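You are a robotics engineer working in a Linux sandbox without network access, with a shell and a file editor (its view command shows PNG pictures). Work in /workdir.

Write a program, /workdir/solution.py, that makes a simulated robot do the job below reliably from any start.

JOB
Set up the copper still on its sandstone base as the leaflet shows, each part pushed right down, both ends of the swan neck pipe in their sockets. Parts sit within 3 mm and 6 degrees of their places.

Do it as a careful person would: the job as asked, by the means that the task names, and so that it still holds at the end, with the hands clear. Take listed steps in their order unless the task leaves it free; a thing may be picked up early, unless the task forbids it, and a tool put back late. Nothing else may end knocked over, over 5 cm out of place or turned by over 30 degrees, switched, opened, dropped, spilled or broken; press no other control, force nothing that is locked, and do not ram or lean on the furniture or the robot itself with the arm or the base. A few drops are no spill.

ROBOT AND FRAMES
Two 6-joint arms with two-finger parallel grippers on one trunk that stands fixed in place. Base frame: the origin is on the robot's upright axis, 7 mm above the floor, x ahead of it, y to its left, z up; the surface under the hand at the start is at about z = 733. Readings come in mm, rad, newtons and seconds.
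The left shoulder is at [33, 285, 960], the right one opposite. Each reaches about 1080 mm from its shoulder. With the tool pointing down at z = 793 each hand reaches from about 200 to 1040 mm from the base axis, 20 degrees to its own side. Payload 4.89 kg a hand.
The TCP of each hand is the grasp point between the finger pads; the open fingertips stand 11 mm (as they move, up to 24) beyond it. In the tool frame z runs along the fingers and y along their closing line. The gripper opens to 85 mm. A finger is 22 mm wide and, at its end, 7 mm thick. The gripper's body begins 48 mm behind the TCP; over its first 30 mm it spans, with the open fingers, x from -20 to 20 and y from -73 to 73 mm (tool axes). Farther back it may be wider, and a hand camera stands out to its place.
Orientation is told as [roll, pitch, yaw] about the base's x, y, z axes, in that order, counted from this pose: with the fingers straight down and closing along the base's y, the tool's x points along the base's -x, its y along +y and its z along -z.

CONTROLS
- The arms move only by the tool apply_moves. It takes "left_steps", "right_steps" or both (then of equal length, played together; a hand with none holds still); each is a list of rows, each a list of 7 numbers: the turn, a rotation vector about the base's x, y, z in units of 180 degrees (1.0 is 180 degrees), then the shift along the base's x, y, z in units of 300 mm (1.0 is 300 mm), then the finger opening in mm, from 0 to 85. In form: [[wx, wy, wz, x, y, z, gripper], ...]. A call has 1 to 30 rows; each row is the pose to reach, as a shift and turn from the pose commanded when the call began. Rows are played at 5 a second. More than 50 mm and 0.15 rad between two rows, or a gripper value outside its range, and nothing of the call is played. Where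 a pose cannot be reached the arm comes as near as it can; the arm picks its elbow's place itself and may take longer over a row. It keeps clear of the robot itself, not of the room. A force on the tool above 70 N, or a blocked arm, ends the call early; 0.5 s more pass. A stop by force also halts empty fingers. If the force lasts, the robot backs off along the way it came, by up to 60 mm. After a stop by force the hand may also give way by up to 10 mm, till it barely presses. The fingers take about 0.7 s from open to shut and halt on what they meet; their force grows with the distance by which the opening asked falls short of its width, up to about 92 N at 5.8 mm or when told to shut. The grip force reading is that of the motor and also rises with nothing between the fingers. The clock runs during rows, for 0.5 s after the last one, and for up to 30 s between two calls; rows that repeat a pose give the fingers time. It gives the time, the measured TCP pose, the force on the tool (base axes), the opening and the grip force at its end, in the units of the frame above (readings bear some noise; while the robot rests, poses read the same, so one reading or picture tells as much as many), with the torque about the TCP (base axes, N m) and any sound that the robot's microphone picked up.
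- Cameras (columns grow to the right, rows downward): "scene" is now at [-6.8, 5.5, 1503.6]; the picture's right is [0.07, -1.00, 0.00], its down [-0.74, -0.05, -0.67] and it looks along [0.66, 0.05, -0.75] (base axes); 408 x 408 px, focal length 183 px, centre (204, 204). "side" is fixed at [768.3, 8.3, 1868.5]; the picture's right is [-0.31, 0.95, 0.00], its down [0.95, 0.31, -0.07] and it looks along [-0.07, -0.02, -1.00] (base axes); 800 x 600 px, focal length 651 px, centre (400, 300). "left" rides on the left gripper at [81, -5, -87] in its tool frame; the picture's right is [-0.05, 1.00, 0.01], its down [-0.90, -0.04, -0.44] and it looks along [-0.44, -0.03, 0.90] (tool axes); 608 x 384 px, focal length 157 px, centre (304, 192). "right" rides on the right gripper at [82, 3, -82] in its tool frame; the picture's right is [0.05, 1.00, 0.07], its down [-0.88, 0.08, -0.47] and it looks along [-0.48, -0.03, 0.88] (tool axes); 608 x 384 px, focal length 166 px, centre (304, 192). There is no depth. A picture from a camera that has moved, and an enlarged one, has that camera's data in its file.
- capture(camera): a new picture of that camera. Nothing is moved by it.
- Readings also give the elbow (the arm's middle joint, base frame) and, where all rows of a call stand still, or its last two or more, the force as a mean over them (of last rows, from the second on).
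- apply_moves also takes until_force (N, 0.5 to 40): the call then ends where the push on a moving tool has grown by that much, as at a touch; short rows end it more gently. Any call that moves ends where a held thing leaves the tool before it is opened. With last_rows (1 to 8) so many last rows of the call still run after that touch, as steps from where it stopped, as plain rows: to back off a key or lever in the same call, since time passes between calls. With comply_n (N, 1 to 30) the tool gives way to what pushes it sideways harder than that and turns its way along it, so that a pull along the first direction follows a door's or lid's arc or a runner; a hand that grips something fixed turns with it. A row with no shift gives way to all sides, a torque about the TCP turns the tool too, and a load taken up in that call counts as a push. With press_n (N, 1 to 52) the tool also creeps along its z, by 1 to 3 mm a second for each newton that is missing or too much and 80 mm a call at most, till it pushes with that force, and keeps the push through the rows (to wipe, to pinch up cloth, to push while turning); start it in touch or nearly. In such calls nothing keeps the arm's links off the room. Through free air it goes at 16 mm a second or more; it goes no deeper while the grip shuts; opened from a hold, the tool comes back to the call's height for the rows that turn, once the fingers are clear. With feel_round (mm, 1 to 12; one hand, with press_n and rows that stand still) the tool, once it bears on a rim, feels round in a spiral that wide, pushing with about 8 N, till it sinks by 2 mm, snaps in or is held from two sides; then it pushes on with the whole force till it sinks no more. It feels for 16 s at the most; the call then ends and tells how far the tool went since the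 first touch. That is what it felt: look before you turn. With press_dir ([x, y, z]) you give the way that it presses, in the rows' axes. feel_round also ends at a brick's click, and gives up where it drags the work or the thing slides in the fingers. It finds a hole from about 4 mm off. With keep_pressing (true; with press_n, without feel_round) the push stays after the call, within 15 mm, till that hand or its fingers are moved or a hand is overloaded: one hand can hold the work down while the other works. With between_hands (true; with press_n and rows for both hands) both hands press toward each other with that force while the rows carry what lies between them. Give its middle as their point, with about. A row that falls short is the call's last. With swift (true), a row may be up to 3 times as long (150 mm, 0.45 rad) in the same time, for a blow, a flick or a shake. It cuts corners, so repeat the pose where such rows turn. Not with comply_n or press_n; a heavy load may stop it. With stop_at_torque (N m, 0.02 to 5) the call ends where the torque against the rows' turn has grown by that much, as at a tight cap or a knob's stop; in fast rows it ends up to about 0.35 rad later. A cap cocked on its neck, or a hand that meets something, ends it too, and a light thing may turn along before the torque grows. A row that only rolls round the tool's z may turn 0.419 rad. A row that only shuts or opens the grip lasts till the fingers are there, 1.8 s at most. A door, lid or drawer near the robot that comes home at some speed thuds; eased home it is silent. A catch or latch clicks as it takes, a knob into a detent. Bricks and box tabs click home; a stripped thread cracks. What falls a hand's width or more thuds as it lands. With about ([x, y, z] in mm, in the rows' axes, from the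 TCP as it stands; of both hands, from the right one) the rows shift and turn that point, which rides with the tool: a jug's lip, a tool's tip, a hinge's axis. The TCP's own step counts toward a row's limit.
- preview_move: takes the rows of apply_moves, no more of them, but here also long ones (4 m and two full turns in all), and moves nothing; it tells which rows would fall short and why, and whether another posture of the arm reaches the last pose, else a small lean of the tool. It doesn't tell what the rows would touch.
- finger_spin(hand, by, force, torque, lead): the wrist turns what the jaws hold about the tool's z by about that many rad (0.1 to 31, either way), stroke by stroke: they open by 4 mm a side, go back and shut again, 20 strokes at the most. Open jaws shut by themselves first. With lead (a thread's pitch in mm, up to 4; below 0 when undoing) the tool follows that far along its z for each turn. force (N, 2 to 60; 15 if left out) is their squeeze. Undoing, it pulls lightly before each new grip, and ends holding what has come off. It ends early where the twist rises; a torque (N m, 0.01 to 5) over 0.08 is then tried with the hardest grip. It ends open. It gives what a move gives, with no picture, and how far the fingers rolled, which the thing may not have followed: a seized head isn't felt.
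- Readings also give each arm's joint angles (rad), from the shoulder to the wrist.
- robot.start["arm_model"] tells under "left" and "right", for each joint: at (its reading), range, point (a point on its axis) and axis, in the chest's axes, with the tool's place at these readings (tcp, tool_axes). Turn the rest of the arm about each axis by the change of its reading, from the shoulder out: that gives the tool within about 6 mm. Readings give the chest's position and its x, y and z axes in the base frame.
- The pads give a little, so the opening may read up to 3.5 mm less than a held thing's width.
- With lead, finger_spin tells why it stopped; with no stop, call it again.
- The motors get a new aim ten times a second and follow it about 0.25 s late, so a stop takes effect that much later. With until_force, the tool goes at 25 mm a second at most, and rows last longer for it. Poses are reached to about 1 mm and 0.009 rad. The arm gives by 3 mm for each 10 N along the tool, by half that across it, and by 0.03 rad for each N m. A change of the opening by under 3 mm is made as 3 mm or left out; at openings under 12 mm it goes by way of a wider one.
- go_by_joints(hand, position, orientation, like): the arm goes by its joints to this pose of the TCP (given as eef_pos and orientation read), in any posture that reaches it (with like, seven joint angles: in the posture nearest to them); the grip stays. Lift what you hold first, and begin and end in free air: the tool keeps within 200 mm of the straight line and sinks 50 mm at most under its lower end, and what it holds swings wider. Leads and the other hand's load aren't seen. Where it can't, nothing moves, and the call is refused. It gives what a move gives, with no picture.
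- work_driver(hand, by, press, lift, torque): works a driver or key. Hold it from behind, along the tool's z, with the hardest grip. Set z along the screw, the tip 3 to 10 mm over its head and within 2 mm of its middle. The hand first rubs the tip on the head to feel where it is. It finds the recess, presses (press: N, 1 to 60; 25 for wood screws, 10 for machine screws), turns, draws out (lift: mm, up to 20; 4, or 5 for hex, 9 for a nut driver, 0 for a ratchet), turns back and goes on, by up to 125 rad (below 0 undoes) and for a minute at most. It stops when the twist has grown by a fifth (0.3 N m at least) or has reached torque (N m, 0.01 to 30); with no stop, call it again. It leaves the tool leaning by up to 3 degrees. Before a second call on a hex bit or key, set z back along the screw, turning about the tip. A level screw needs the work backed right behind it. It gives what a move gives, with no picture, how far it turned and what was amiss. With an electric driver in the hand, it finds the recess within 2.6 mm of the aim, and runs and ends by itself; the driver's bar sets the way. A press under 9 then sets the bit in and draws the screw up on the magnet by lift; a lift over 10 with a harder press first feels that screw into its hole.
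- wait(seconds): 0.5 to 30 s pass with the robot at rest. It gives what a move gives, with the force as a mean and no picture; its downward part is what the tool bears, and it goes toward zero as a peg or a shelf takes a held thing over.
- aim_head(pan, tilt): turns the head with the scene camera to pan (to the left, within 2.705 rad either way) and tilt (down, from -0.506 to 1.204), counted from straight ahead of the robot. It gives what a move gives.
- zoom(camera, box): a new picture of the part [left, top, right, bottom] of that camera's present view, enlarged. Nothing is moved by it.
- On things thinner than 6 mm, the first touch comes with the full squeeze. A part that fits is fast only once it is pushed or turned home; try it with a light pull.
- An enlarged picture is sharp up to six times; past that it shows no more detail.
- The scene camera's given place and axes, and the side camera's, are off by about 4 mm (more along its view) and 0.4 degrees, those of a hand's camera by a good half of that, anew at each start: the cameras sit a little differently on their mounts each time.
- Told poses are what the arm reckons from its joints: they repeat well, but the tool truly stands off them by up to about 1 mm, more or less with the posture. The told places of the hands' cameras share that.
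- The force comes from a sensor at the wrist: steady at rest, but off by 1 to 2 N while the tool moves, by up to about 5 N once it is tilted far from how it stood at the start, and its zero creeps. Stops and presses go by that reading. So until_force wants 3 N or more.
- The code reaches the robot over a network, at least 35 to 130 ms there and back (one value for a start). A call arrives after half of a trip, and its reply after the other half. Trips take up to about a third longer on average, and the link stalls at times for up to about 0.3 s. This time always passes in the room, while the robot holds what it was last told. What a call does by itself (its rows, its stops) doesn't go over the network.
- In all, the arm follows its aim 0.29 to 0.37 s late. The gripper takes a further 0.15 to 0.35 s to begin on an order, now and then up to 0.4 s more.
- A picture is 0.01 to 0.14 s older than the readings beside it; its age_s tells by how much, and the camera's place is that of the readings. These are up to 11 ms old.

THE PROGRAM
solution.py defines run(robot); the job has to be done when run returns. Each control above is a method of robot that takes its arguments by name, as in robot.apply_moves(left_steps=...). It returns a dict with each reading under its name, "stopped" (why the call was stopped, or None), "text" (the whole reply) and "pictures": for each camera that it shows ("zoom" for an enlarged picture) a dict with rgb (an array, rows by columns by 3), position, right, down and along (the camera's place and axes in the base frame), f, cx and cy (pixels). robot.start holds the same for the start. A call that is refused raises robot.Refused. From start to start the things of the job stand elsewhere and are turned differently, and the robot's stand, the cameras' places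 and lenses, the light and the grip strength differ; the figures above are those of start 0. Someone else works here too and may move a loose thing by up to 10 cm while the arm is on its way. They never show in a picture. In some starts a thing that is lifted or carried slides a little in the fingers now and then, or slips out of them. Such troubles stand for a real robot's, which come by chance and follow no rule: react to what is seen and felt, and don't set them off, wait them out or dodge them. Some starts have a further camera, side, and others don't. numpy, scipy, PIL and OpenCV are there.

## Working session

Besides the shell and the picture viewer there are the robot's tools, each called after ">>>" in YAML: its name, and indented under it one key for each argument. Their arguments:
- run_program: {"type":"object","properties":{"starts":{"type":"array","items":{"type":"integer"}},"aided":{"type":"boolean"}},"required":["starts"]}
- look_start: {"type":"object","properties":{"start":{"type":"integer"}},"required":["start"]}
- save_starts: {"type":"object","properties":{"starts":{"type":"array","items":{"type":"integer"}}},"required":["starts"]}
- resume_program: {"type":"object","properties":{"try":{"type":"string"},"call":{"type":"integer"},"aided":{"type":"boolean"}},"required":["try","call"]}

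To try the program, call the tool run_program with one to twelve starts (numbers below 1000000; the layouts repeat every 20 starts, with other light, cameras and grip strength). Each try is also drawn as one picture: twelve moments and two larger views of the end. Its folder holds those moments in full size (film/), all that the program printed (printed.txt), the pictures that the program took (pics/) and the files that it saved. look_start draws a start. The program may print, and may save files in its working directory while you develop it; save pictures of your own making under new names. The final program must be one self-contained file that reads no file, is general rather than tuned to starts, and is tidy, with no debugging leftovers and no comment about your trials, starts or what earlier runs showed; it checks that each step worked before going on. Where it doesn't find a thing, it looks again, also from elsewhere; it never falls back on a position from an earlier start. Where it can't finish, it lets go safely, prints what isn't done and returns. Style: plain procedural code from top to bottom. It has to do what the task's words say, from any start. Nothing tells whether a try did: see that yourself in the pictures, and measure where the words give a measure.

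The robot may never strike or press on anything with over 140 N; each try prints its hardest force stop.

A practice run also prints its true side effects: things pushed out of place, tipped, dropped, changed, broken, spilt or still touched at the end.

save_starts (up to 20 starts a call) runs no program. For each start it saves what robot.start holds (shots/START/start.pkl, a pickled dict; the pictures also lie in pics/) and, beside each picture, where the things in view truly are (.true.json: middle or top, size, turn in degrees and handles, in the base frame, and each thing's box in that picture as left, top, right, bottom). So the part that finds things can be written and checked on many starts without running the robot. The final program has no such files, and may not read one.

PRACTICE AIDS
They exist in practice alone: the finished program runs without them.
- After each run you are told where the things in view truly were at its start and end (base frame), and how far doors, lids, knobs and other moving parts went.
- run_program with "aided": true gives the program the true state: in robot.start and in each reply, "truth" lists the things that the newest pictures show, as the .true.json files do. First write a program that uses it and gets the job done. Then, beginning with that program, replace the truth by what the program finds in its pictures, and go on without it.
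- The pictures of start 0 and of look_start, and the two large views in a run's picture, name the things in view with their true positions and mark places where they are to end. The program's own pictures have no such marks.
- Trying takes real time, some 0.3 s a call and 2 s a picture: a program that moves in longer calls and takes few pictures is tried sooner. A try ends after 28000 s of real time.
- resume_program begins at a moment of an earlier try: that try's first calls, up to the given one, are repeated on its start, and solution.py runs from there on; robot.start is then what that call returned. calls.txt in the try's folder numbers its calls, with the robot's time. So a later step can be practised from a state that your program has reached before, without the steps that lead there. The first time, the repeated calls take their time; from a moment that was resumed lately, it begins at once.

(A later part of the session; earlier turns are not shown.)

```bash
cd /workdir && cat src/h_look.py
```

```text
# ---------------------------------------------------------------- looking

def finger_faces(opening):
    """What the gripper hides from a camera, in the tool frame."""
    tip, pad = finger_reach(opening), opening / 2
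    finger = [(pad + 7, 11.5, 7.3, tip - 40, tip + 0.5), (pad + 18, 15, 15, -45, tip - 35),
              (pad + 22, 20, 22, -80, -36)]
    fingers = [box(0, side * y, *size) for y, *size in finger for side in (1, -1)]
    return np.concatenate([box(0, 0, 20, 40, -80, -53), *fingers])


def enlarged(job, name, camera, points, margin):
    """An enlarged view of these points and margin mm around them."""
    size = np.array(camera["rgb"].shape[1::-1])
    around = points[::7, None] + margin * np.r_[camera["pose"][:3, :2].T, -camera["pose"][:3, :2].T]
    pixels = np.clip(project(camera, around), 0, size)
    low, high = pixels.min((0, 1)), pixels.max((0, 1))
    half = size / 2 * max(((high - low) / size).max(), 0.17)
    middle = np.clip((low + high) / 2, half, size - half)
    frame = np.r_[middle - half, middle + half].round().astype(int).tolist()
    return make_view(balanced(job["robot"].zoom(camera=name, box=frame)["pictures"]["zoom"], camera["gains"]))


def look(job, hand, points, margin):
    """A close view of these points by a hand's camera."""
    camera = dict(hand["lens"], pose=hand["tool"] @ hand["mount"])
    view = enlarged(job, hand["name"], camera, points, margin)
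    return dict(view, pose=camera["pose"], tool=hand["tool"], cover=apply(hand["tool"], finger_faces(hand["width"])))


def aligned(view, shape, pose, scale, span, freedom):
    """The view with its camera's pose corrected by up to span, so that it shows a shape just at this pose."""
    score, seen, _ = search(view, shape, [pose], scale, span, max(span / 15, 0.5), freedom)
    return dict(view, pose=pose @ np.linalg.inv(seen) @ view["pose"]) if score > LIKELY else view


def align_head(job, view, name, span, freedom):
    """Corrects the pose of the head's camera, and of its view, to agree with the hands on where a thing is."""
    bare = dict(covered(job, view, name), pose=job["head"]["pose"])
    view["pose"] = job["head"]["pose"] = aligned(bare, SHAPES[name], *job["things"][name], span, freedom)["pose"]


def head_close_up(job, hand, points):
    """A close view, by the head's camera, of these points near a hand."""
    balls = [lathe([(0, z - r), (r, z - r / 2), (r, z + r / 2), (0, z + r)], x, y, 8)
             for x, y, z, r in robot_balls(hand, hand["tool"], hand["width"]) if r > 25]
    view = enlarged(job, "scene", job["head"], points, 60)
    view["cover"] = np.concatenate([apply(hand["tool"], finger_faces(hand["width"])), *balls])
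    for name in ("cooler", "dome"):
        if name in job["things"]:
            align_head(job, view, name, 8, SHIFTED)
    return dict(view, pose=job["head"]["pose"])


def paired(job, hand, view, pose):
    """A hand's view of the pipe, which shows it edge on, and the head's, each with the other as its partner."""
    other = covered(job, head_close_up(job, hand, apply(pose, SHAPES["pipe"]["spots"] * job["scale"])), "pipe")
    if bare_share(other, SHAPES["pipe"], pose, job["scale"]) < 0.2:
        return [view]
    view, other = dict(view, play=0.05), dict(other, play=0.15)
    return [dict(view, partners=[other]), dict(other, partners=[view])]


def head_picture(job):
    """A sharp picture of the whole table, joined from six enlarged ones."""
    make_way(job, None)
    centre = job["head"]["centre"] + 0.5
    side = 2 * int(min(0.265 * job["head"]["f"], centre[0] / 3))
    left, top = int(centre[0] - 1.5 * side), int(centre[1] - side)
    tiles = [[job["robot"].zoom(camera="scene", box=[x, y, x + side, y + side])["pictures"]["zoom"]
              for x in range(left, left + 3 * side, side)] for y in (top, top + side)]
    picture = dict(tiles[0][0], rgb=np.vstack([np.hstack([tile["rgb"] for tile in row]) for row in tiles]))
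    return balanced(picture, job["head"].setdefault("gains", colour_gains(picture)))


def viewpoint(job, hand, target, height, spin=0.0, lean=0.0, aside=0.0):
    """A clear tool pose within reach from which the camera looks down on target, or None."""
    x, y, _ = target - shoulder_of(hand)
    room = obstacles(job, hand["holds"])
    for more in (0, 0.15, 0.3, 0.45, -0.2):
        upright = nudge(make_pose(target, np.arctan2(y, x)), about=[0, -lean - more, 0])
        tool = nudge(upright @ tool_pose([0, 0, height], spin), [-45, aside, 0])
        tool[2, 3] = clear_height(job, room, hand, tool)
        if strain(hand, tool) < 1.5:
            return tool
    return None


def covered(job, view, *shown):
    """The view with all other known things counted among what hides those shown."""
    faces = [apply(pose, SHAPES[name]["faces"] * scale) for name, (pose, scale) in job["things"].items()
             if name not in (*shown, "leaflet") and in_picture(view, project(view, spots_of(job, name))).any()]
    return dict(view, cover=np.concatenate([view["cover"], *faces]))


def without_still(job, view):
    """The view with what could pass for a fallen part played down: the still, the holder and the leaflet's print."""
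    counts, loose = view["counts"].copy(), set(job["things"]) - {"base", "holder", *job["seated"]}
    paper = project(view, spots_of(job, "leaflet") if "leaflet" in job["things"] else np.zeros((0, 3)))
    if in_picture(view, paper).any():
        cv2.fillConvexPoly(counts, cv2.convexHull(paper[in_picture(view, paper, -50)].astype(np.int32)), 0)
    for name in set(job["things"]) - loose:
        pose, scale = job["things"][name]
        pixels = outline_in_view(covered(job, view, name, *loose), SHAPES[name], pose, scale, 2000)[1]
        radius = max(2, int(view["f"] / distance(view["pose"], pose)))
        for pixel in pixels.round().astype(int).tolist():
            cv2.circle(counts, pixel, radius, 0, -1)
    return dict(view, counts=counts, edges=view["edges"] * (0.4 + 0.6 * counts[..., None]), solid=0.5)


def riders_of(job, name):
    """The things that go along when this one is moved."""
    return {"base": job["seated"], "holder": ["pipe"] if job["pipe in holder"] else []}.get(name, [])


def place_of(job, name):
    """Where a part belongs on the base."""
    part = PARTS[name]
    return nudge(job["things"]["base"][0], job["scale"] * np.array(part["place"]), [0, 0, part["yaw"] or 0])


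def in_holder(job):
    """The pose of the pipe when it stands in its holder."""
    return raised(job["things"]["holder"][0], 14 * job["scale"])


def put(job, name, pose):
    """Notes where a thing now is, and with it those that ride on it."""
    things = job["things"]
    before, size = things.get(name, (pose, job["scale"]))
    things[name] = (pose, size)
    for rider in riders_of(job, name):
        put(job, rider, in_holder(job) if name == "holder" else pose @ np.linalg.inv(before) @ things[rider][0])


def is_round(name):
    return name in PARTS and PARTS[name]["yaw"] is None


def middle_of(job, name):
    pose, scale = job["things"][name]
    return apply(pose, extent(SHAPES[name])[0] * scale)


def over_table(job, name, pose):
    """How high over the table the lowest point of a thing is at this pose."""
    return apply(pose, SHAPES[name]["faces"] * job["scale"])[..., 2].min() - job["table"]


def standing_poses(job, name, place):
    yaws = np.radians([0] if is_round(name) else range(0, 360, 6))
    return [make_pose([*place[:2], job["table"]], yaw) for yaw in yaws]


def lying_poses(job, name, place, tilt):
    """A part on the table at this tilt (degrees), in steps all the way round."""
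    about = np.radians([tilt, 0, 0] if name == "pipe" else [0, tilt, 0])
    pose = nudge(nudge(np.eye(4), about=about), -extent(SHAPES[name])[0] * job["scale"])
    pose = raised(pose, -over_table(job, name, pose))
    return [make_pose([*place[:2], 0], yaw) @ pose for yaw in np.radians(range(0, 360, 15 if is_round(name) else 6))]


def resting_poses(job, name, place):
    """The ways in which a thing may rest on the table."""
    tilts = PARTS[name]["tilts"] if name in job["fallen"] else ()
    lying = [pose for tilt in tilts for pose in lying_poses(job, name, place, tilt)]
    return lying if name == "pipe" else standing_poses(job, name, place) + lying


def find_on_top(job, view, name, prop, height, taken):
    """Looks for a fallen part at this height on another thing, where a round one may also lean."""
    place = middle_of(job, prop)
    leaning = [pose for tilt in (20, 45, 70, 110) if is_round(name) for pose in lying_poses(job, name, place, tilt)]
    poses = [raised(pose, height * job["scale"]) for pose in resting_poses(job, name, place) + leaning]
    return find(view, SHAPES[name], poses, job["scale"], 170, ANY_POSE, 6, taken, 1.3)


def find_at_home(job, view, name):
    """Looks for a fallen part in its seat, where it may stand high or cocked, and for the pipe also in its holder."""
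    shape, middle, findings = SHAPES[name], extent(SHAPES[name])[0] * job["scale"], []
    cocked = [turn([0, 0, yaw]) @ [0, tilt, 0] for tilt in (0.25, 0.5, 0.75, 1) for yaw in SPINS]
    for home in [place_of(job, name)] + ([in_holder(job)] if name == "pipe" else []):
        if all(np.linalg.norm(apply(home, middle) - place) > 30 for place in job["empty"]):
            poses = [raised(home, height) for height in range(0, 16, 3)]
            poses += [nudge(nudge(raised(home, 5), middle, about), -middle) for about in cocked]
            findings.append(discounted(view, shape, search(view, shape, poses, job["scale"], 15, 1.5, ANY_POSE)))
    return best_of(findings)


def settled(job, view, name, pose):
    """A fallen part's pose, moved along the line of sight onto the table or the base, if it is about that high."""
    ray = pose[:3, 3] - view["pose"][:3, 3]
    x, y, _ = apply(np.linalg.inv(job["things"]["base"][0]) @ pose, extent(SHAPES[name])[0]) / job["scale"]
    high = over_table(job, name, pose) - (20 * job["scale"] if abs(x) < 135 and abs(y) < 75 else 0)
    if high < 0.04 * np.linalg.norm(ray):
        pose = make_pose(-high * ray / ray[2]) @ pose
    if is_round(name):
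        pose = nudge(pose, about=[0, 0, np.arctan2(pose[2, 1], pose[2, 0])])
    return pose


def with_riders(job, view, name, found):
    """A finding judged anew, with the things that ride on the one found counted among what hides it there."""
    if found[1] is None or not riders_of(job, name):
        return found
    supposed = dict(job, things=dict(job["things"]))
    put(supposed, name, found[1])
    return track(covered(supposed, view, name), SHAPES[name], found[1], job["scale"], STANDING, 2)


def refind(job, view, name, span, least=DIM):
    """Looks for a thing where it was and then within span of that. Notes its pose and tells whether it was found."""
    shape, scale, group = SHAPES[name], job["scale"], (name, *riders_of(job, name))
    view, freedom = (without_still(job, view), ANY_POSE) if name in job["fallen"] else (view, STANDING)
    bare, found, place = covered(job, view, *group), best_of([]), [700, 0]
    if name in job["things"]:
        pose, place = job["things"][name][0], middle_of(job, name)
        found = track(covered(job, view, name), shape, pose, scale, freedom, 2)
        if found[0] < SURE:
            found = best_of([found, with_riders(job, view, name, search(bare, shape, [pose], scale, 24, 2, freedom))])
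    if span and name in job["fallen"]:
        found = likelier(found, find_at_home(job, bare, name))
    taken = [middle_of(job, other) for other in job["things"] if other not in group] + job["empty"]
    if span and found[0] < SURE:
        moved = find(bare, shape, resting_poses(job, name, place), scale, span, freedom, 8, taken)
        found = likelier(found, with_riders(job, view, name, moved))
    for prop, height in (("base", 20), ("holder", 5)):
        if span and found[0] < SURE and name in job["fallen"] and prop in job["things"]:
            found = likelier(found, find_on_top(job, bare, name, prop, height, taken))
    if found[0] < least:
        return False
    put(job, name, settled(job, view, name, found[1]) if name in job["fallen"] else found[1])
    return True


def find_leaflet(job, picture):
    """Finds the leaflet by its rim, with the print painted over."""
    paper = (likeness(make_view(picture)["hsv"], "paper") > 0.5).astype(np.uint8)
    rgb = picture["rgb"].copy()
    for contour in cv2.findContours(paper, cv2.RETR_EXTERNAL, cv2.CHAIN_APPROX_SIMPLE)[0]:
        cv2.fillConvexPoly(rgb, cv2.convexHull(contour), (255, 250, 235))
    view, poses = make_view(dict(picture, rgb=rgb)), standing_poses(job, "leaflet", [700, 0])[10:21]
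    score, pose, scale = best_of(find(view, SHAPES["leaflet"], poses, size, 750, ANY_SIZE, 3) for size in SIZES)
    if score > 0.4:
        job["things"]["leaflet"] = (pose, scale)


def views_from_above(job):
    """Yields views of the table, piece by piece, from the hands' cameras."""
    for hand in job["hands"].values():
        make_way(job, hand)
        for x, y in ((480, 340), (480, 90), (820, 90), (820, 340)):
            target = np.array([x, y * hand["side"], job["table"]])
            tool = viewpoint(job, hand, target, 400)
            if tool is not None and not hand["holds"]:
                travel(job, hand, tool)
                yield look(job, hand, target[None], 280)


def find_base(job, view):
    poses = standing_poses(job, "base", [700, 0])
    score, pose, scale = best_of(find(view, SHAPES["base"], poses, size, 750, ANY_SIZE, 3) for size in SIZES)
    if score > LIKELY:
        job["things"]["base"], job["scale"] = (pose, scale), scale
    return score > LIKELY


def adjust(job, hand, views, height_known):
    """Adjusts the base's pose and size and the camera's mount until the views agree. Gives the poorest match."""
    (pose, scale), shape, mount = job["things"]["base"], SHAPES["base"], hand["mount"]
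    height, size = (0.1, 0.0005) if height_known else (20, 0.1)
    stiffness = 1 / np.r_[20, 20, height, 1e-6, 1e-6, 0.3, size, [2] * 3, [0.003] * 3, [0.2] * 3 * len(views)] ** 2
    gone = np.zeros(len(stiffness))
    for reach in np.geomspace(8, 0.5, 14):
        matrix, pull = np.diag(stiffness), -stiffness * gone
        for number, view in enumerate(views):
            own = slice(13 + 3 * number, 16 + 3 * number)
            view["pose"] = make_pose(gone[own]) @ view["tool"] @ mount
            points, gradient, offsets, weights = edge_equations(view, shape, pose, scale, reach, 400)
            rows = np.zeros((len(points), len(gone)))
            rows[:, :7] = motion_rows(pose, points, gradient)
            rows[:, 7:13] = -motion_rows(view["pose"], points, gradient)[:, :6]
            rows[:, own] = -gradient
            matrix += rows.T @ (rows * weights[:, None])
            pull += rows.T @ (weights * offsets)
        step = np.linalg.solve(matrix, pull)
        gone += step
        pose, scale = nudge(pose, step[:3], step[3:6]), scale * (1 + step[6])
        mount = nudge(mount, step[7:10], step[10:13])
    return min(match(view, shape, pose, scale) for view in views), pose, scale, mount


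def calibrate(job, hand, height_known):
    """Looks at the base from four sides to learn its size, the table's height and how the camera sits on the hand."""
    make_way(job, hand)
    for _ in range(3):
        views = []
        for stance in ((1.4, 0, 60), (0, 0.55, -90), (0, 0.55, 90), (-1.4, 0, -60)):
            tool = viewpoint(job, hand, apply(job["things"]["base"][0], [0, 0, 20]), 165, *stance)
            if tool is not None:
                travel(job, hand, tool)
                views.append(look(job, hand, spots_of(job, "base"), 25))
                if not refind(job, views[-1], "base", 0, LIKELY):
                    refind(job, look(job, hand, spots_of(job, "base"), 130), "base", 150)
        if len(views) >= 3:
            score, pose, scale, mount = adjust(job, hand, views, height_known)
            if score > LIKELY:
                job["things"]["base"], hand["mount"] = (pose, scale), mount
                job.update(scale=scale, table=pose[2, 3])
                return
    raise RuntimeError(f"the {hand['name']} camera's views of the base don't agree")


def survey(job, view, names):
    """Finds the named things anywhere on the table: in this view, and those that it doesn't show from above."""
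    missing = [name for name in names if not refind(job, view, name, 750)]
    for view in views_from_above(job) if missing else []:
        missing = [name for name in missing if not refind(job, view, name, 750)]
        if not missing:
            break
    return missing


def head_view(job, picture):
    view = make_view(picture)
    align_head(job, view, "base", 30, HEAD_ASKEW)
    return view


def find_lost(job, name):
    """Looks all over the table for a thing, upright or not."""
    job["fallen"] |= {name} & set(PARTS)
    if survey(job, head_view(job, head_picture(job)), [name]):
        job["empty"].clear()
        raise RuntimeError(f"the {name} is nowhere to be seen")


def learn_scene(job):
    """Finds the base, calibrates both hands on it, and finds the rest."""
    picture = head_picture(job)
    find_leaflet(job, picture)
    if not find_base(job, make_view(picture)) and not any(find_base(job, view) for view in views_from_above(job)):
        raise RuntimeError("the base is nowhere to be seen")
    for number, hand in enumerate(job["hands"].values()):
        calibrate(job, hand, number > 0)
    picture = head_picture(job)
    find_leaflet(job, picture)
    names = ["holder", "pot", "cooler", "dome", "column", "burner", "stove", "bracket", "flask"]
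    survey(job, head_view(job, picture), names)
```

```bash
cd /workdir && cat src/i_job.py
```

```text
# ---------------------------------------------------------------- choosing a grip

HOVER = 90

# The sides from which the parts that aren't round may be taken: a cost, the tool's yaw, and how much higher it grips.
SIDES = {"pipe": [(0, 0, 0), (0, np.pi, 0)],
         "bracket": [(0, 0, 0), (3, np.pi, 0), (15, np.pi / 2, 5), (15, -np.pi / 2, 5), (25, 0, -12), (25, np.pi, -12)]}


def seat_of(job, name):
    """Where a part is to end: in the mouths that take it, as near to its place on the base as their play allows."""
    place, things = place_of(job, name), job["things"]
    mouths = [apply(things[host][0], job["scale"] * np.array(point)) for host, point in PARTS[name]["mouths"].items()]
    x, y, _ = mouths[-1] - mouths[0]
    yaw = np.arctan2(y, x) if len(mouths) > 1 else yaw_of(place)
    off = (np.mean(mouths, axis=0) - place[:3, 3]) * [1, 1, 0]
    return make_pose(place[:3, 3] + unit(off) * max(np.linalg.norm(off) - 0.5 * is_round(name), 0), yaw)


def off_place(job, name, pose):
    """How far, sideways, the middle of a part at this pose is from where it belongs on the base."""
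    middle = [0, 0, extent(SHAPES[name])[0][2] * job["scale"]]
    return (apply(pose, middle) - place_of(job, name)[:3, 3]) * [1, 1, 0]


def pipe_sleeve(job):
    """The pose of the pipe's sleeve in the pipe's frame, with x along it."""
    return nudge(np.eye(4), [0, 0, 82.6 * job["scale"]], [0, 0.127, 0])


def places_in_seat(job, hand, name):
    """The poses in which a part may be put in, each with its cost."""
    return [(0, nudge(seat_of(job, name), about=[0, 0, spin])) for spin in (SPINS if is_round(name) else [0])]


def places_aside(job, hand, name):
    """The poses in which a part may be set down, each with its cost: upright, lying more handily, or as it hangs."""
    spots = np.array([(x, y * hand["side"], job["table"]) for x in range(420, 761, 30) for y in range(-150, 451, 30)])
    free = obstacles(job, name).query(spots)[0]
    spot = spots[np.argmin(np.linalg.norm(spots - middle_of(job, name), axis=1) - 8 * np.minimum(free, 130))]
    tilts, lying = ((0, 17, -17), 90) if is_round(name) else ((0, -45, -65), 195)
    places = [(abs(tilt) / 2, pose) for tilt in tilts for pose in lying_poses(job, name, spot, tilt)]
    if name == "pipe":
        places = [(0, in_holder(job))]
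    elif tilt_of(job["things"][name][0]) > 1:
        places += [(70 + 30 * pose[0, 2], pose) for pose in lying_poses(job, name, spot, lying)]
    if hand["holds"]:
        hanging = raised(tool_pose(spot, 0), 35) @ hand["load"]
        places.append((200, raised(hanging, max(3 - over_table(job, name, hanging), 0))))
    return places


def places_between(job, hand, name):
    """The poses in which a hand may hold the pipe out, with its top leaning toward the other hand."""
    middle = [480, 0, job["table"] + 330]
    leaning = [nudge(make_pose(middle, yaw), about=[hand["side"] * np.pi / 4, 0, 0]) for yaw in (0, 0.4, -0.4)]
    return [(cost, nudge(pose, about=[0, 0, spin]) @ np.linalg.inv(pipe_sleeve(job)))
            for cost, pose in zip((0, 2, 2), leaning) for spin in (0, np.pi)]


def top_grips(job, name):
    """Yields the ways to hold a part by its sides: a cost, the tool's pose in the part's frame, and the width held."""
    tips, width = PARTS[name]["tips"] * job["scale"], PARTS[name]["width"] * job["scale"]
    tilt = tilt_of(job["things"][name][0])
    leans = sorted((lean for lean in np.arange(-2.5, 2.6, 0.25) if abs(lean) <= 0.75 + tilt), key=abs)
    for extra, overlap in [(0, 9), (30, 3.5)] if tilt > 0.45 else [(0, 9)]:
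        for lean in leans:
            for cost, spin, higher in SIDES.get(name, [(0, 0, 0)]):
                pivot = tool_pose([0, 0, tips + higher + 9 * abs(np.cos(lean)) + 11 * abs(np.sin(lean))], spin)
                pivot = nudge(pivot, about=[0, lean, 0])
                yield cost + extra, nudge(pivot, [0, 0, overlap - finger_reach(width)]), width


def cross_grips(job, name):
    """Like top_grips, for the pipe when it lies flat: across its tube, leaving the sleeve free."""
    width = 8.8 * job["scale"]
    for lean, overlap in ((0, 6), (0.25, 3.4), (-0.25, 3.4)):
        for along in (43, -43):
            for roll, spin in ((0.5, 0), (0.5, 1), (-0.5, 0), (-0.5, 1)):
                pivot = nudge(pipe_sleeve(job), [along, 0, 0], [roll * np.pi, 0, 0])
                pivot = nudge(nudge(pivot, about=[0, 0, spin * np.pi]), about=[0, lean, 0])
                yield 20 * abs(lean), nudge(pivot, [0, 0, overlap * job["scale"] - finger_reach(width)]), width


def peek_pose(name, tool):
    """A pose above and beside this one, from which the camera sees past the held part to its seat."""
    lean = tool[2, 0]
    shift = (60 + 150 * lean, 35, 75) if name == "pipe" else (45 + 60 * lean, 0, PARTS[name]["depth"] + 55)
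    return make_pose(turn([0, 0, yaw_of(tool)]) @ shift) @ tool


def effort(job, room, hand, tool, above, opening):
    """What it costs a hand to come to a tool pose by way of the pose above. A camera that hangs low sees little."""
    lean = np.pi - tilt_of(tool)
    cost = 5 * lean + max(strain(hand, tool), strain(hand, above)) if lean < 1.2 else np.inf
    if cost < np.inf:
        cost += crowding(job, room, hand, tool, min(opening, 85)) + 20 * max(-tool[2, 0] - 0.3, 0)
        cost += 0.25 * abs(posture(hand, tool)[1] - posture(hand, hand["aim"])[1])
        cost += 10 * sum(alike(tool, other) or alike(above, other) for other in hand["failed"])
    return cost


def best_place(job, room, hand, name, load, width, places):
    """The least cost of bringing a part so held to one of the places, and that place's number."""
    tools = [(cost, pose @ np.linalg.inv(load)) for cost, pose in places]
    costs = [cost + effort(job, room, hand, tool, peek_pose(name, tool), width + 14) for cost, tool in tools]
    return min(costs), int(np.argmin(costs))


def best_grip(job, name, grips_for, places_for):
    """The easiest way for a free hand to take a part and bring it to a place: hand, tool pose, load and width."""
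    pose, room = job["things"][name][0], obstacles(job, name)
    spins = [0] if not is_round(name) else SPINS if abs(pose[2, 2]) > 0.9 else SPINS[abs(np.sin(SPINS)) < 0.3]
    least, best = np.inf, None
    for hand in job["hands"].values():
        places = places_for(job, hand, name)
        for extra, grip, width in [] if hand["holds"] else grips_for(job, name):
            tools = [nudge(pose, about=[0, 0, spin]) @ grip for spin in spins]
            costs = [effort(job, room, hand, tool, raised(tool, HOVER), width + 20) + distance(hand["aim"], tool) / 600
                     for tool in tools]
            cost, load = extra + min(costs), np.linalg.inv(grip)
            if cost < least:
                cost += best_place(job, room, hand, name, load, width, places)[0]
            if cost < least:
                least, best = cost, (hand, tools[np.argmin(costs)], load, width)
    if best is None:
        raise RuntimeError(f"no hand can take the {name} where it is to go")
    return best


def choose_place(job, hand, places_for):
    """The number of the easiest place for the held part."""
    name = hand["holds"]
    places = places_for(job, hand, name)
    cost, number = best_place(job, obstacles(job, name), hand, name, hand["load"], hand["held_width"], places)
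    if cost == np.inf:
        raise RuntimeError(f"the {name} can't be put down as it is held")
    return number


# ---------------------------------------------------------------- taking and letting go

def marker_of(job, name):
    """The thing by which a part is found."""
    return "holder" if name == "pipe" and job["pipe in holder"] else name


def forget(job, name):
    """Notes that a thing is not where it was thought to be."""
    job["empty"].append(middle_of(job, name))
    del job["things"][name]


def look_before_taking(job, hand, name):
    """Finds a part and its neighbours anew from above. Tells whether the part is there."""
    name = marker_of(job, name)
    view = look(job, hand, spots_of(job, name), 125)
    if not refind(job, view, name, 150):
        forget(job, name)
        return False
    for other in list(job["things"]):
        loose = other not in (name, "leaflet", "pipe", *job["seated"])
        if loose and in_picture(view, project(view, spots_of(job, other))).mean() > 0.8:
            refind(job, view, other, 0, SURE)
    job["empty"].clear()
    return True


def look_afresh(job, name):
    """Has the nearest hand that can look at a part do so. Forgets where the part was unless that shows it."""
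    middle = middle_of(job, marker_of(job, name))
    for hand in sorted(job["hands"].values(), key=lambda hand: -hand["side"] * middle[1]):
        tool = viewpoint(job, hand, middle, 150)
        if tool is not None:
            make_way(job, hand)
            travel(job, hand, tool)
            look_before_taking(job, hand, name)
            return
    forget(job, marker_of(job, name))


def look_between_fingers(job, hand, name):
    """Checks that a part is just where the open fingers expect it and, if it has fallen, the way up it seemed."""
    view = covered(job, look(job, hand, spots_of(job, name), 15), name)
    view, freedom = (without_still(job, view), ANY_POSE) if name in job["fallen"] else (view, CLOSE_UP)
    shape, scale = SHAPES[name], job["scale"]
    score, pose, size = track(view, shape, job["things"][name][0], scale, freedom, 2)
    middle = extent(shape)[0] * scale
    rivals = [[pose]]
    if name in job["fallen"]:
        rivals += [[nudge(nudge(pose, middle, [np.pi, 0, 0]), -middle)], resting_poses(job, name, apply(pose, middle))]
    rival = best_of(search(view, shape, poses, scale, 24, 1.5, freedom) for poses in rivals)
    if score < np.clip(rival[0] - 0.1, FAINT, SURE + 0.04):
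        if rival[0] > LIKELY:
            put(job, name, rival[1])
        job["pipe in holder"] &= not (name == "pipe" and name in job["fallen"])
        raise RuntimeError(f"the {name} is not between the fingers")
    job["things"][name] = (pose, size)


def back_off(job, hand):
    """Draws the open fingers back along their length and then upward."""
    back = nudge(hand["aim"], [0, 0, -36])
    go(job, hand, line(hand["aim"], back, 12) + line(back, raised(back, 25)))


def close_on(job, hand, name, load, width):
    """Shuts the fingers and checks that they hold the part. The hand's load is the part's pose in the tool frame."""
    set_fingers(job, hand, 0)
    if not max(width - 6, 3) < hand["width"] < width + 3:
        hand["failed"].append(hand["aim"])
        set_fingers(job, hand, min(width + 20, 85))
        back_off(job, hand)
        raise RuntimeError(f"the fingers didn't close on the {name}")
    hand.update(holds=name, load=load, held_width=width, misses=0)


def lift_out(job, hand):
    """Lifts the part just taken. One that lay on its side is first drawn out from under whatever is over it."""
    room, start = obstacles(job, hand["holds"]), raised(hand["aim"], 8)
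    swept = held_spots(job, hand)[::3, None] + np.outer(range(8, 150, 6), [0, 0, 1])
    shifts = [np.zeros(3)] + [turn([0, 0, yaw]) @ [30, 0, 0] for yaw in SPINS[::2]]
    clear = [shift for shift in shifts if room.query(swept + shift, distance_upper_bound=5)[0].min() > 4]
    if clear and clear[0].any() and tilt_of(job["things"][hand["holds"]][0]) > 0.8:
        tools = [make_pose(shift) @ start for shift in clear]
        ease(job, hand, min(tools, key=lambda tool: crowding(job, room, hand, tool, hand["width"])), 8)
    ease(job, hand, raised(hand["aim"], 24))


def take(job, name, grips_for, places_for):
    """Picks a part up so that it can go to one of its places. Gives the hand that holds it."""
    hand, grip, load, width = best_grip(job, name, grips_for, places_for)
    for _ in range(4):
        make_way(job, hand)
        hand["opening"] = min(width + 20, 85)
        travel(job, hand, raised(grip, HOVER))
        if not look_before_taking(job, hand, name):
            hand["failed"].append(grip)
            raise RuntimeError(f"the {name} is not where it was")
        hand, grip, load, width = best_grip(job, name, grips_for, places_for)
        if sideways(hand["aim"], grip) < 40:
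            break
    else:
        raise RuntimeError(f"the {name} doesn't stay in one place")
    come_down(job, hand, at_height(grip, max(spots_of(job, name)[:, 2].max() + 24, grip[2, 3] + 20)))
    if lower(job, hand, grip[2, 3], 8, 4) and hand["tool"][2, 3] > grip[2, 3] + 3:
        hand["failed"].append(grip)
        raise RuntimeError(f"the fingers met something on their way down to the {name}")
    look_between_fingers(job, hand, name)
    higher = (job["things"][name][0] - hand["tool"] @ load)[2, 3]
    if higher > 2:
        ease(job, hand, raised(hand["aim"], higher))
    load[[0, 2], 3] = (np.linalg.inv(hand["tool"]) @ job["things"][name][0])[[0, 2], 3]
    close_on(job, hand, name, load, width)
    job["pipe in holder"] &= name != "pipe"
    lift_out(job, hand)
    return hand


def release(job, hand):
    name = hand["holds"]
    job["things"][name] = (hand["tool"] @ hand["load"], job["things"][name][1])
    job["fallen"].add(name)
    hand["holds"] = None
    set_fingers(job, hand, hand["held_width"] + 14)
    back_off(job, hand)


def hand_over(job, giver):
    """Passes the pipe to the other hand, which takes it by its sleeve. Gives that hand."""
    make_way(job, giver)
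    place = places_between(job, giver, "pipe")[choose_place(job, giver, places_between)][1]
    travel(job, giver, place @ np.linalg.inv(giver["load"]))
    check_load(job, giver, look(job, giver, held_spots(job, giver), 20))
    taker, grip, load, width = best_grip(job, "pipe", top_grips, places_in_seat)
    taker["opening"] = width + 20
    travel(job, taker, nudge(grip, [0, 0, -HOVER]))
    ease(job, taker, grip)
    close_on(job, taker, "pipe", load, width)
    release(job, giver)
    make_way(job, taker)
    return taker


# ---------------------------------------------------------------- checking

def held_spots(job, hand):
    return apply(hand["tool"] @ hand["load"], SHAPES[hand["holds"]]["spots"] * job["scale"])


def held_across(hand):
    return abs(hand["load"][2, 1]) > 0.7


def between_pads(job, hand, pose):
    """Whether the held part, at this pose, would reach in between the finger pads."""
    x, _, z = apply(np.linalg.inv(hand["tool"]) @ pose, SHAPES[hand["holds"]]["spots"] * job["scale"]).T
    return ((abs(x) < 11) & (abs(finger_reach(hand["width"]) - 20 - z) < 20)).any()


def check_load(job, hand, view):
    """Finds how the part now lies in the fingers, in which it may have slid, swung and rolled."""
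    name, tool = hand["holds"], hand["tool"]
    shape, size, pose = SHAPES[name], job["things"][name][1], tool @ hand["load"]
    edge_on = name == "pipe" and not held_across(hand)
    views = paired(job, hand, view, pose) if edge_on else [view]
    freedom = IN_HAND if edge_on and len(views) == 1 else ASKEW_IN_HAND
    near = IN_HAND if name != "pipe" else FIRM_IN_HAND if len(views) > 1 else freedom
    partners = [aligned(each, shape, pose, size, 3, SHIFTED) for each in views[0]["partners"]]
    slid = kept = track(dict(views[0], partners=partners), shape, pose, size, near, len(views), tool)
    rounds = [(each, [0, 0.42, 0], (0, 20), 14) for each in views]
    rounds += [(each, 0.3 * hand["load"][:3, 0], (0,), 10) for each in views[1:]]
    for each, most, depths, span in rounds + [(views[-1], [0, 0.12, 0], (0,), 6)]:
        poses = [nudge(tool, [0, 0, depth], share * np.array(most)) @ np.linalg.inv(tool) @ slid[1]
                 for depth in depths for share in np.linspace(-1, 1, 13)]
        found = search(each, shape, poses, size, span, span / 12, freedom, tool)
        if found[0] > slid[0] and between_pads(job, hand, found[1]):
            slid = found
    score, pose, _ = slid if slid[0] > kept[0] + 0.06 / max(hand["misses"], len(views)) else kept
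    if score < FAINT:
        raise RuntimeError(f"the {name} doesn't show in the fingers")
    hand["load"], job["things"][name] = np.linalg.inv(tool) @ pose, (pose, size)


def shows_base(job, view):
    return bare_share(covered(job, view, "base"), SHAPES["base"], *job["things"]["base"]) > 0.15


def check_base(job, hand):
    """Finds the base anew, and what the hand holds. Gives the view."""
    points = np.r_[spots_of(job, "base"), held_spots(job, hand)] if hand["holds"] else spots_of(job, "base")
    for margin, span, least in ((20, 0, LIKELY), (130, 150, DIM)):
        view = look(job, hand, points, margin)
        if hand["holds"]:
            check_load(job, hand, view)
        if shows_base(job, view) and refind(job, view, "base", span, least):
            return view
    raise RuntimeError("the base doesn't show where it was")


def base_has_moved(job, hand):
    """Finds the base anew if it is in sight, and tells whether it has gone further than a push may drag it."""
    put(job, hand["holds"], hand["tool"] @ hand["load"])
    before, view = job["things"]["base"][0], look(job, hand, spots_of(job, "base"), 40)
    found = not shows_base(job, view) or refind(job, view, "base", 150)
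    return not found or distance(before, job["things"]["base"][0]) > 7


def pipe_beside(job, short, top, long):
    """The pipe's pose when its short end, its top and its long end stand this far beside their seat."""
    points = np.array([[-72.5, 52], [0, 82.6], [72.5, 0]]) * job["scale"]
    yaw, lean, aside = np.linalg.solve(np.c_[points, np.ones(3)], [short, top, long])
    return nudge(seat_of(job, "pipe"), [0, aside, 0], [-lean, 0, yaw])


def find_in_sockets(job, hand, view):
    """Looks for the pipe with both ends in their sockets. That is no match if it shows better with one beside."""
    shape, scale, sides = SHAPES["pipe"], job["scale"], (-13, 0, 13)
    views = paired(job, hand, view, seat_of(job, "pipe"))
    inside = [pipe_beside(job, 0, top, 0) for top in np.linspace(-6, 6, 9)]
    outside = [pipe_beside(job, a, top, b) for a in sides for b in sides for top in range(-12, 13, 3) if a or b]
    found = best_of(track(views[0], shape, pose, scale, IN_SEAT, 1.2) for pose in inside)
    rival = best_of(search(each, shape, outside, scale, 3, 1, IN_SEAT) for each in views)
    if likelier(found, rival) is rival:
        put(job, "pipe", rival[1])
    return found if found[0] > max(rival[0] - 0.05, DIM + 0.1) else best_of([])


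def check_seated(job, hand, view, name):
    """Whether a part is in its seat, as far as a hand's view shows. Notes that, and just where it is."""
    shape, seat, scale = SHAPES[name], seat_of(job, name), job["scale"]
    view, pose = covered(job, view, name), at_height(job["things"][name][0], seat[2, 3])
    if name in job["seated"] and bare_share(view, shape, pose, scale) < 0.25:
        return True
    score, pose, _ = find_in_sockets(job, hand, view) if name == "pipe" else best_of(
        [track(view, shape, pose, scale, IN_SEAT, 1.5), search(view, shape, [pose, seat], scale, 5, 1, IN_SEAT)])
    if score > FAINT and distance(pose, seat) < 4 and tilt_of(pose) < 0.09:
        job["things"][name] = (pose, scale)
        job["seated"].add(name)
    else:
        job["seated"].discard(name)
    return name in job["seated"]


def still_seated(job, hand, name):
    """Goes to look whether a part that was put in is still in its seat. Tells None if the hand can't get there."""
    tool = viewpoint(job, hand, middle_of(job, name), 120)
    if tool is None:
        return None
    travel(job, hand, tool)
    check_base(job, hand)
    return check_seated(job, hand, look(job, hand, spots_of(job, name), 20), name)


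def inspect(job, hand):
    """Looks at the topmost part on each side of the still, and on down as long as they are out of their seats."""
    for stack in (("dome", "column", "pot", "stove", "burner"), ("cooler", "bracket", "flask")):
        for name in stack:
            if name in job["seated"] and still_seated(job, hand, name):
                break


def check_placed(job, hand, name):
    """Checks that a part that was let go is in its seat and near its place, and with the pipe the two that it joins."""
    if not check_seated(job, hand, look(job, hand, spots_of(job, name), 20), name):
        raise RuntimeError(f"the {name} doesn't sit right")
    joined = list(PARTS[name]["mouths"]) if name == "pipe" else []
    for other in joined:
        still_seated(job, hand, other)
        job["seated"].add(other)
    off, worst = max((np.linalg.norm(off_place(job, each, job["things"][each][0])), each) for each in [name] + joined)
    if off > (2.5 if job["attempts"][name] <= 5 else 3):
        job["seated"].discard(name)
        raise RuntimeError(f"the {worst} sits {off:.1f} mm off its place")


# ---------------------------------------------------------------- putting a part in

def descend(job, hand, goal, height):
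    """Comes down to this height over goal: by touch from where the fingers could hit the part if it slipped out."""
    name = hand["holds"]
    safe = (2 * extent(SHAPES[name])[1][2] - PARTS[name]["tips"]) * job["scale"] + 10
    come_down(job, hand, raised(goal, max(safe, height + 5)))
    if lower(job, hand, goal[2, 3] + height, 8, 4):
        raise RuntimeError(f"the {name} slipped out or met something on its way down")


def push_home(job, hand, goal):
    """Lowers the held part gently, feels its way in, and then pushes it. Gives how far it stays over its goal."""
    name, height, seat = hand["holds"], goal[2, 3], goal @ hand["load"]
    for force in (4, 6, 9):
        lower(job, hand, height - 4 - force, force, 1.5)
        if hand["tool"][2, 3] < height + 2:
            break
    else:
        feel_in(job, hand)
    for force in (15, 30) if hand["tool"][2, 3] < height + PARTS[name]["depth"] - 3 else ():
        if not lower(job, hand, height - 6 - 0.6 * force, force, 2):
            # Either the fingers have slid down the part, or nothing bears it.
            ease(job, hand, at_height(hand["aim"], hand["tool"][2, 3]))
            check_load(job, hand, look(job, hand, held_spots(job, hand), 15))
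            if (hand["tool"] @ hand["load"])[2, 3] < seat[2, 3] - 5:
                raise RuntimeError(f"the {name} met nothing in its seat")
        if hand["tool"][2, 3] < height + 1.5:
            break
    return hand["tool"][2, 3] - height


def centre(job, hand, aimed):
    """Slides the held part within the play of its seat, and of those below it, to its place.

    Of the way that the hand had to feel from the pose aimed at, half is put down to how the part lies in the fingers.
    """
    name, base = hand["holds"], job["things"]["base"][0]
    pose = make_pose((aimed - hand["tool"])[:3, 3] * [0.5, 0.5, 0]) @ hand["tool"] @ hand["load"]
    shift = TOWARD_POST.get(name, 0) * base[:3, 1] - off_place(job, name, pose)
    twist = wrap(yaw_of(base) - yaw_of(pose)) * (name == "pipe")
    goal = make_pose(shift) @ nudge(pose, about=[0, 0, twist]) @ np.linalg.inv(pose) @ hand["aim"]
    if name == "pipe" or (is_round(name) and np.linalg.norm(shift) > 0.5):
        ease(job, hand, raised(goal, 0.3), 0.7)


def insert(job, hand):
    """Brings the held part to its seat and pushes it right down."""
    name = hand["holds"]
    entry = PARTS[name]["depth"] * job["scale"] + 12
    number = choose_place(job, hand, places_in_seat)

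    def goal():
        return places_in_seat(job, hand, name)[number][1] @ np.linalg.inv(hand["load"])

    travel(job, hand, peek_pose(name, goal()))
    view = check_base(job, hand)
    for host in PARTS[name]["mouths"]:
        if host != "base" and not (check_seated(job, hand, view, host) or still_seated(job, hand, host)):
            raise RuntimeError(f"the {host} doesn't show in its seat")
    descend(job, hand, goal(), entry)
    check_load(job, hand, look(job, hand, held_spots(job, hand), 15))
    ease(job, hand, raised(goal(), entry - 6))
    aimed = goal()
    high = push_home(job, hand, aimed)
    if high > 2.8 or base_has_moved(job, hand):
        ease(job, hand, raised(hand["aim"], entry), 5)
        raise RuntimeError(f"the {name} stops {high:.0f} mm short of its seat" if high > 2.8 else "the base has moved")
    centre(job, hand, aimed)


def set_down(job, hand):
    """Sets the held part down on a free spot of the table, or the pipe in its holder."""
    name = hand["holds"]
    cost, place = places_aside(job, hand, name)[choose_place(job, hand, places_aside)]
    travel(job, hand, raised(place, HOVER) @ np.linalg.inv(hand["load"]))
    try:
        check_load(job, hand, look(job, hand, held_spots(job, hand), 15))
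    except RuntimeError as trouble:
        print(f"Trouble: {trouble}.")
    goal = place @ np.linalg.inv(hand["load"])
    come_down(job, hand, raised(goal, HOVER))
    if not lower(job, hand, goal[2, 3] + 25, 8, 4):
        if name == "pipe" and cost == 0:
            job["pipe in holder"] = push_home(job, hand, goal) < 2
        else:
            lower(job, hand, goal[2, 3] - 20, 5, 3)
    release(job, hand)


# ---------------------------------------------------------------- the job

def loaded_hand(job):
    """The hand that still has a part between its fingers, if any. After a slip, the still is looked over."""
    for hand in job["hands"].values():
        name = hand["holds"]
        if name:
            set_fingers(job, hand, 0)
            if hand["width"] > 3:
                return hand
            hand["holds"], seat = None, place_of(job, name)
            job["fallen"].add(name)
            job["things"][name] = (seat, job["scale"])
            if sideways(hand["tool"] @ hand["load"], seat) > 20:
                del job["things"][name]
            make_way(job, hand)
            inspect(job, hand)
    return None


def can_take(job, name, grips_for, places_for):
    try:
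        return bool(best_grip(job, name, grips_for, places_for))
    except RuntimeError:
        return False


def make_room(job, name, grips_for, places_for):
    """If the fingers can't get at a part, sets its neighbour aside or, as a last resort, doubts that it is there."""
    if can_take(job, name, grips_for, places_for):
        return
    others = set(PARTS) & set(job["things"]) - {name, "pipe", *job["seated"]}
    near = sorted((np.linalg.norm(middle_of(job, other) - middle_of(job, name)), other) for other in others)
    if near and near[0][0] < 130:
        set_down(job, take(job, near[0][1], top_grips, places_aside))
    elif job["leeway"]:
        forget(job, name)
        raise RuntimeError(f"no hand can take the {name} from where it seems to be")


def fetch(job, name):
    """Takes a part from wherever it now is, and first stands it on a free spot if need be. Gives the hand."""
    if marker_of(job, name) in job["things"] and job["attempts"][name] > 2:
        look_afresh(job, name)
    if marker_of(job, name) not in job["things"]:
        find_lost(job, marker_of(job, name))
    if name == "pipe" and tilt_of(job["things"][name][0]) > 0.8:
        make_room(job, name, cross_grips, places_between)
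        return take(job, name, cross_grips, places_between)
    for _ in range(3):
        if name == "pipe" or tilt_of(job["things"][name][0]) < 0.45 and can_take(job, name, top_grips, places_in_seat):
            break
        make_room(job, name, top_grips, places_aside)
        set_down(job, take(job, name, top_grips, places_aside))
    return take(job, name, top_grips, places_in_seat)


def install(job, name):
    """One attempt to put a part in its seat. After several in vain, the arms begin afresh and dare tighter grips."""
    job["leeway"] = 3 if job["attempts"][name] > 5 else 0
    hand = loaded_hand(job)
    if hand:
        hand["failed"].append(hand["aim"])
    if job["attempts"][name] % 4 == 0:
        make_way(job, None)
    if hand and (hand["holds"] != name or hand["misses"] >= 3):
        set_down(job, hand)
    if not hand or not hand["holds"]:
        hand = fetch(job, name)
    hand["misses"] += 1
    if held_across(hand):
        hand = hand_over(job, hand)
    insert(job, hand)
    release(job, hand)
    check_placed(job, hand, name)


def assemble(job):
    """Puts in the first part that is missing, again and again."""
    while job["seated"] != set(PARTS):
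        name = next(name for name in PARTS if name not in job["seated"])
        job["attempts"][name] += 1
        if job["attempts"][name] > 12:
            raise RuntimeError(f"the {name} won't go in")
        try:
            install(job, name)
        except RuntimeError as trouble:
            print(f"Trouble: {trouble}.")


def clear_hands(job):
    hand = loaded_hand(job)
    if hand:
        set_down(job, hand)
    make_way(job, None)


def begin(robot):
    """All that the program knows, in one dict; things maps a name to a pose and a scale."""
    job = {"robot": robot, "hands": {"left": {"side": 1}, "right": {"side": -1}}, "things": {}, "seated": set(),
           "fallen": set(), "table": 740.0, "scale": 1.0, "pipe in holder": True, "empty": [], "leeway": 0,
           "attempts": dict.fromkeys(PARTS, 0)}
    note(job, robot.start)
    for name, hand in job["hands"].items():
        picture = robot.start["pictures"][name]
        lens = dict(make_view(picture), gains=colour_gains(picture))
        hand.update(name=name, aim=hand["tool"], opening=85, holds=None, failed=[], lens=lens,
                    mount=np.linalg.inv(hand["tool"]) @ lens["pose"])
    robot.aim_head(pan=0.0, tilt=0.82)
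    job["head"] = make_view(robot.capture(camera="scene")["pictures"]["scene"])
    return job


def run(robot):
    job = begin(robot)
    for stages in ((learn_scene, assemble), (clear_hands,)):
        try:
            for stage in stages:
                stage(job)
        except (RuntimeError, robot.Refused) as trouble:
            print(f"Stopped: {trouble}.")
    missing = [name for name in PARTS if name not in job["seated"]]
    print("Not done: " + ", ".join(missing) if missing else "The still is set up.")
```

```bash
cd /workdir && cat hook.py; ls -d */ | head -30; ls -d runs/055* tries/055* 2>/dev/null; D=$(ls -d */055_start224); sed -n 190,208p $D/calls.txt | cut -c1-200; cat $D/printed.txt
```

```text
# ---- development hook
import pickle as _pk, time as _t, sys as _sys
_LOG=[];_J={};_T=[]
def _p(*a): _T.append(' '.join(str(x) for x in a))
def _wrap(name,after):
    f=globals()[name]
    def g(*a,**k):
        before={h:dict(v) for h,v in _J['job']['hands'].items()} if 'job' in _J else None
        r=f(*a,**k);after(r,before,*a,**k);return r
    globals()[name]=g
np.set_printoptions(precision=1,suppress=True,linewidth=200)
_wrap('begin',lambda r,b,*a:_J.update(job=r))
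def _note(r,b,job,reply):
    _J['r']=reply
    if reply.get('stopped') and 'changed by as much' not in reply['stopped']: _p(reply['time_s'],'STOP',reply['stopped'][:80],[(h['tool'][:3,3],h['width'],h['holds']) for h in job['hands'].values()])
    ex={k:v for k,v in reply.items() if k not in('text','truth','pictures','stopped','time_s','arm_model') and not k.startswith(('left_','right_','chest','head','stop')) and 'allow' not in k}
    if ex:_p(reply['time_s'],'EXTRA',ex)
_wrap('note',_note)
def _look(v,b,job,hand,*a):
    _LOG.append(dict(rgb=v['rgb'],pose=v['pose'],f=v['f'],centre=v['centre'],tool=v['tool'],width=hand['width'],hand=hand['name'],holds=hand['holds'],load=hand.get('load'),things=dict(job['things']),seated=list(job['seated']),fallen=set(job['fallen']),inh=job['pipe in holder'],table=job['table'],scale=job['scale'],t=_J['r']['time_s'],tag=_sys._getframe(2).f_code.co_name,part=_J.get('part')))
_wrap('look',_look)
def _head(p,b,job):
    v=make_view(p);_LOG.append(dict(rgb=v['rgb'],pose=v['pose'],f=v['f'],centre=v['centre'],things=dict(job['things']),seated=list(job['seated']),fallen=set(job['fallen']),inh=job['pipe in holder'],table=job['table'],scale=job['scale'],t=_J['r']['time_s'],tag='head',part=_J.get('part')))
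_wrap('head_picture',_head)
def _search(r,b,view,shape,poses,scale,*a,**k):
    fr=_sys._getframe(2).f_code.co_name
    if fr!='find':_p('   ',len(_LOG)-1,fr,[n for n in SHAPES if SHAPES[n] is shape][0],f'{r[0]:.2f}',*(((r[1]-poses[len(poses)//2])[:3,3],f'{r[2]/_J["job"]["scale"]:.3f}') if r[1] is not None else ()))
_wrap('search',_search)
def _track(r,b,view,shape,pose,scale,*a,**k):
    fr=_sys._getframe(2).f_code.co_name
    if fr!='<genexpr>':_p('   ',len(_LOG)-1,fr,'T',[n for n in SHAPES if SHAPES[n] is shape][0],f'{r[0]:.2f}',(r[1]-pose)[:3,3],f'{r[2]/_J["job"]["scale"]:.3f}')
_wrap('track',_track)
_wrap('find',lambda r,b,view,shape,*a,**k:_p('   ',len(_LOG)-1,'FIND',[n for n in SHAPES if SHAPES[n] is shape][0],f'{r[0]:.2f}',*((r[1][:3,3],f'{np.degrees(tilt_of(r[1])):.0f}') if r[1] is not None else ())))
_wrap('adjust',lambda r,b,job,hand,*a:_p('adjust',f'{r[0]:.2f}',r[1][:3,3],f'yaw {np.degrees(yaw_of(r[1])):.1f} len {r[2]*270:.1f}',(r[3]-hand['mount'])[:3,3]))
def _load(r,b,job,hand,*a):
    a=b[hand['name']]['load'];_p('    load change',(hand['load']-a)[:3,3],np.degrees(turn_between(a,hand['load'])),'w',hand['width'])
_wrap('check_load',_load)
_wrap('lower',lambda r,b,job,hand,h,force,st:_p('    lower',force,r,'z',hand['tool'][2,3],'dev',(hand['tool']-hand['aim'])[:3,3],_J['r'][hand['name']+'_force']))
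_wrap('push_home',lambda r,b,job,hand,goal,*a:_p('    HIGH',hand['holds'],f'{r:.1f}',_J['r']['time_s']))
_wrap('best_grip',lambda r,b,job,name,*a:_sys._getframe(2).f_code.co_name!='can_take' and (_J.update(part=name),_p(_J['r']['time_s'],'GRIP',name,r[0]['name'],r[1][:3,3],f'yaw {np.degrees(yaw_of(r[1])):.0f} lean {np.degrees(np.arcsin(r[1][2,0])):.0f}')))
def _hcu(v,b,job,hand,*a):
    _look(dict(v,tool=hand['tool']),b,job,hand);_LOG[-1]['tag']='headclose'
_wrap('head_close_up',_hcu)
_wrap('feel_in',lambda r,b,job,hand:_p('    FEEL',(hand['tool']-b[hand['name']]['tool'])[:3,3]))
_wrap('centre',lambda r,b,job,hand,*a:_p('    CENTRE',(hand['tool']-b[hand['name']]['tool'])[:3,3]@job['things']['base'][0][:3,:3],np.subtract(hand['force'],b[hand['name']]['force'])))
_wrap('check_seated',lambda r,b,job,hand,view,name:_p('    SEATED',name,r,off_place(job,name,job['things'][name][0])@job['things']['base'][0][:3,:2],f'tilt {np.degrees(tilt_of(job["things"][name][0])):.1f}'))
_wrap('bare_share',lambda r,b,*a:_sys._getframe(2).f_code.co_name=='check_seated' and _p('    bare',round(r,2)))
_install=install;_S=[]
def install(job,name):
    import copy
    _S.append((_J['r']['time_s'],name,copy.deepcopy(dict(job,robot=None,head=None,hands={n:dict(h,lens=None) for n,h in job['hands'].items()}))));_J['part']=name
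    return _install(job,name)
def _restore(robot,run,name,k=0):
    robot.start['pictures']={n:robot.capture(camera=n)['pictures'][n] for n in('left','right','scene')}
    job=begin(robot);st=[s for s in _pk.load(open(f'/workdir/runs/{run}/states.pkl','rb')) if s[1]==name][k][2]
    for n,h in st['hands'].items():h['lens']=job['hands'][n]['lens']
    for h in st['hands'].values():h.setdefault('failed',[])
    job['head']['gains']=np.ones(3);hc=[e for e in _pk.load(open(f'/workdir/runs/{run}/log.pkl','rb')) if e['tag']=='headclose'];job['head']['pose']=hc[0]['pose'] if hc else job['head']['pose']
    job.update(st,robot=robot,head=job['head'],seated=set(st['seated']));job['fallen']|=job['seated'];return job
_wrap('ease',lambda r,b,job,hand,goal,*a:_p('    ease dev',(hand['tool']-goal)[:3,3]))
def _ends(robot):
    job=_J['job'];T={t['name']:t for t in robot.capture(camera='scene')['truth']};s=job['scale'];B=job['things']['base'][0]
    get=lambda w:[t for n,t in T.items() if w in n and 'holder' not in n]
    b=get('base')[0];yaw=yaw_of(B);dy=wrap(np.radians(b['yaw'])-yaw);yaw+=dy-np.clip(dy,-.009,.009)
    c=np.array(b['centre'])-[0,0,59*s];c=c+np.clip(B[:3,3]-c,-.3,.3);Bi=np.linalg.inv(make_pose(c,yaw));out=[]
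    for n,nom in zip(PARTS,[(-70,0,40),(-70,0,48),(-70,0,106.2),(-70,0,154.2),(-70,0,194.2),(75,0,50),(75,16,99.5),(75,0,127.7),(2.5,0,207.3)]):
        for t in get(n)[:1]:
            o=apply(Bi,t['centre'])-np.array(nom)*s;out.append(f"{n[:4]} {np.linalg.norm(o):.1f}/{t['tilt']:.0f}");_p('END',n,*o.round(2),t['tilt'],t['yaw']-b['yaw'])
    _print('ENDS',*out)
_run=run;_print=print
def print(*a):_p('!!',_J['r']['time_s'],*a);_print(_J['r']['time_s'],_J.get('part'),*[str(x)[:75] for x in a])
def run(robot):
    try:
        _run(robot)
        if 'truth' in robot.start:_ends(robot)
    finally:
        _pk.dump(_LOG,open('log.pkl','wb'));_pk.dump(_S,open('states.pkl','wb'));open('trace.txt','w').write('\n'.join(_T)+'\n');_print('cpu',round(_t.process_time()))
pics/
runs/
shots/
src/
src_v2/
src_v3/
src_v4/
src_v5/
src_v6/
src_v7/
src_v8/
src_v9/
start0/
runs/055_start220
runs/055_start221
runs/055_start222
runs/055_start223
runs/055_start224
runs/055_start225
runs/055_start226
runs/055_start227
runs/055_start228
runs/055_start229
190 301.9 s apply_moves
191 303.2 s apply_moves
192 307.8 s apply_moves
193 307.8 s zoom
194 308.0 s zoom
195 309.9 s apply_moves
196 309.9 s zoom
197 310.1 s zoom
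198 314.5 s apply_moves
199 314.6 s zoom
200 314.6 s zoom
201 314.7 s zoom
202 314.7 s zoom
203 314.8 s zoom
204 314.8 s zoom
205 333.9 s apply_moves
206 333.9 s zoom
207 345.0 s apply_moves
208 345.0 s zoom
Trouble: the dome is not between the fingers.
Trouble: stopped in row 6 (right hand): the held thing left the tool; the commanded pose is now the measured one.
Trouble: the cooler is not where it was.
Trouble: no hand can take the cooler where it is to go.
Trouble: no hand can take the cooler where it is to go.
Trouble: no hand can take the cooler where it is to go.
Trouble: no hand can take the cooler where it is to go.
Trouble: no hand can take the cooler where it is to go.
Trouble: no hand can take the cooler where it is to go.
Trouble: no hand can take the cooler where it is to go.
Trouble: no hand can take the cooler where it is to go.
Trouble: no hand can take the cooler where it is to go.
Trouble: no hand can take the cooler where it is to go.
Stopped: the cooler won't go in.
Not done: cooler, pipe
```

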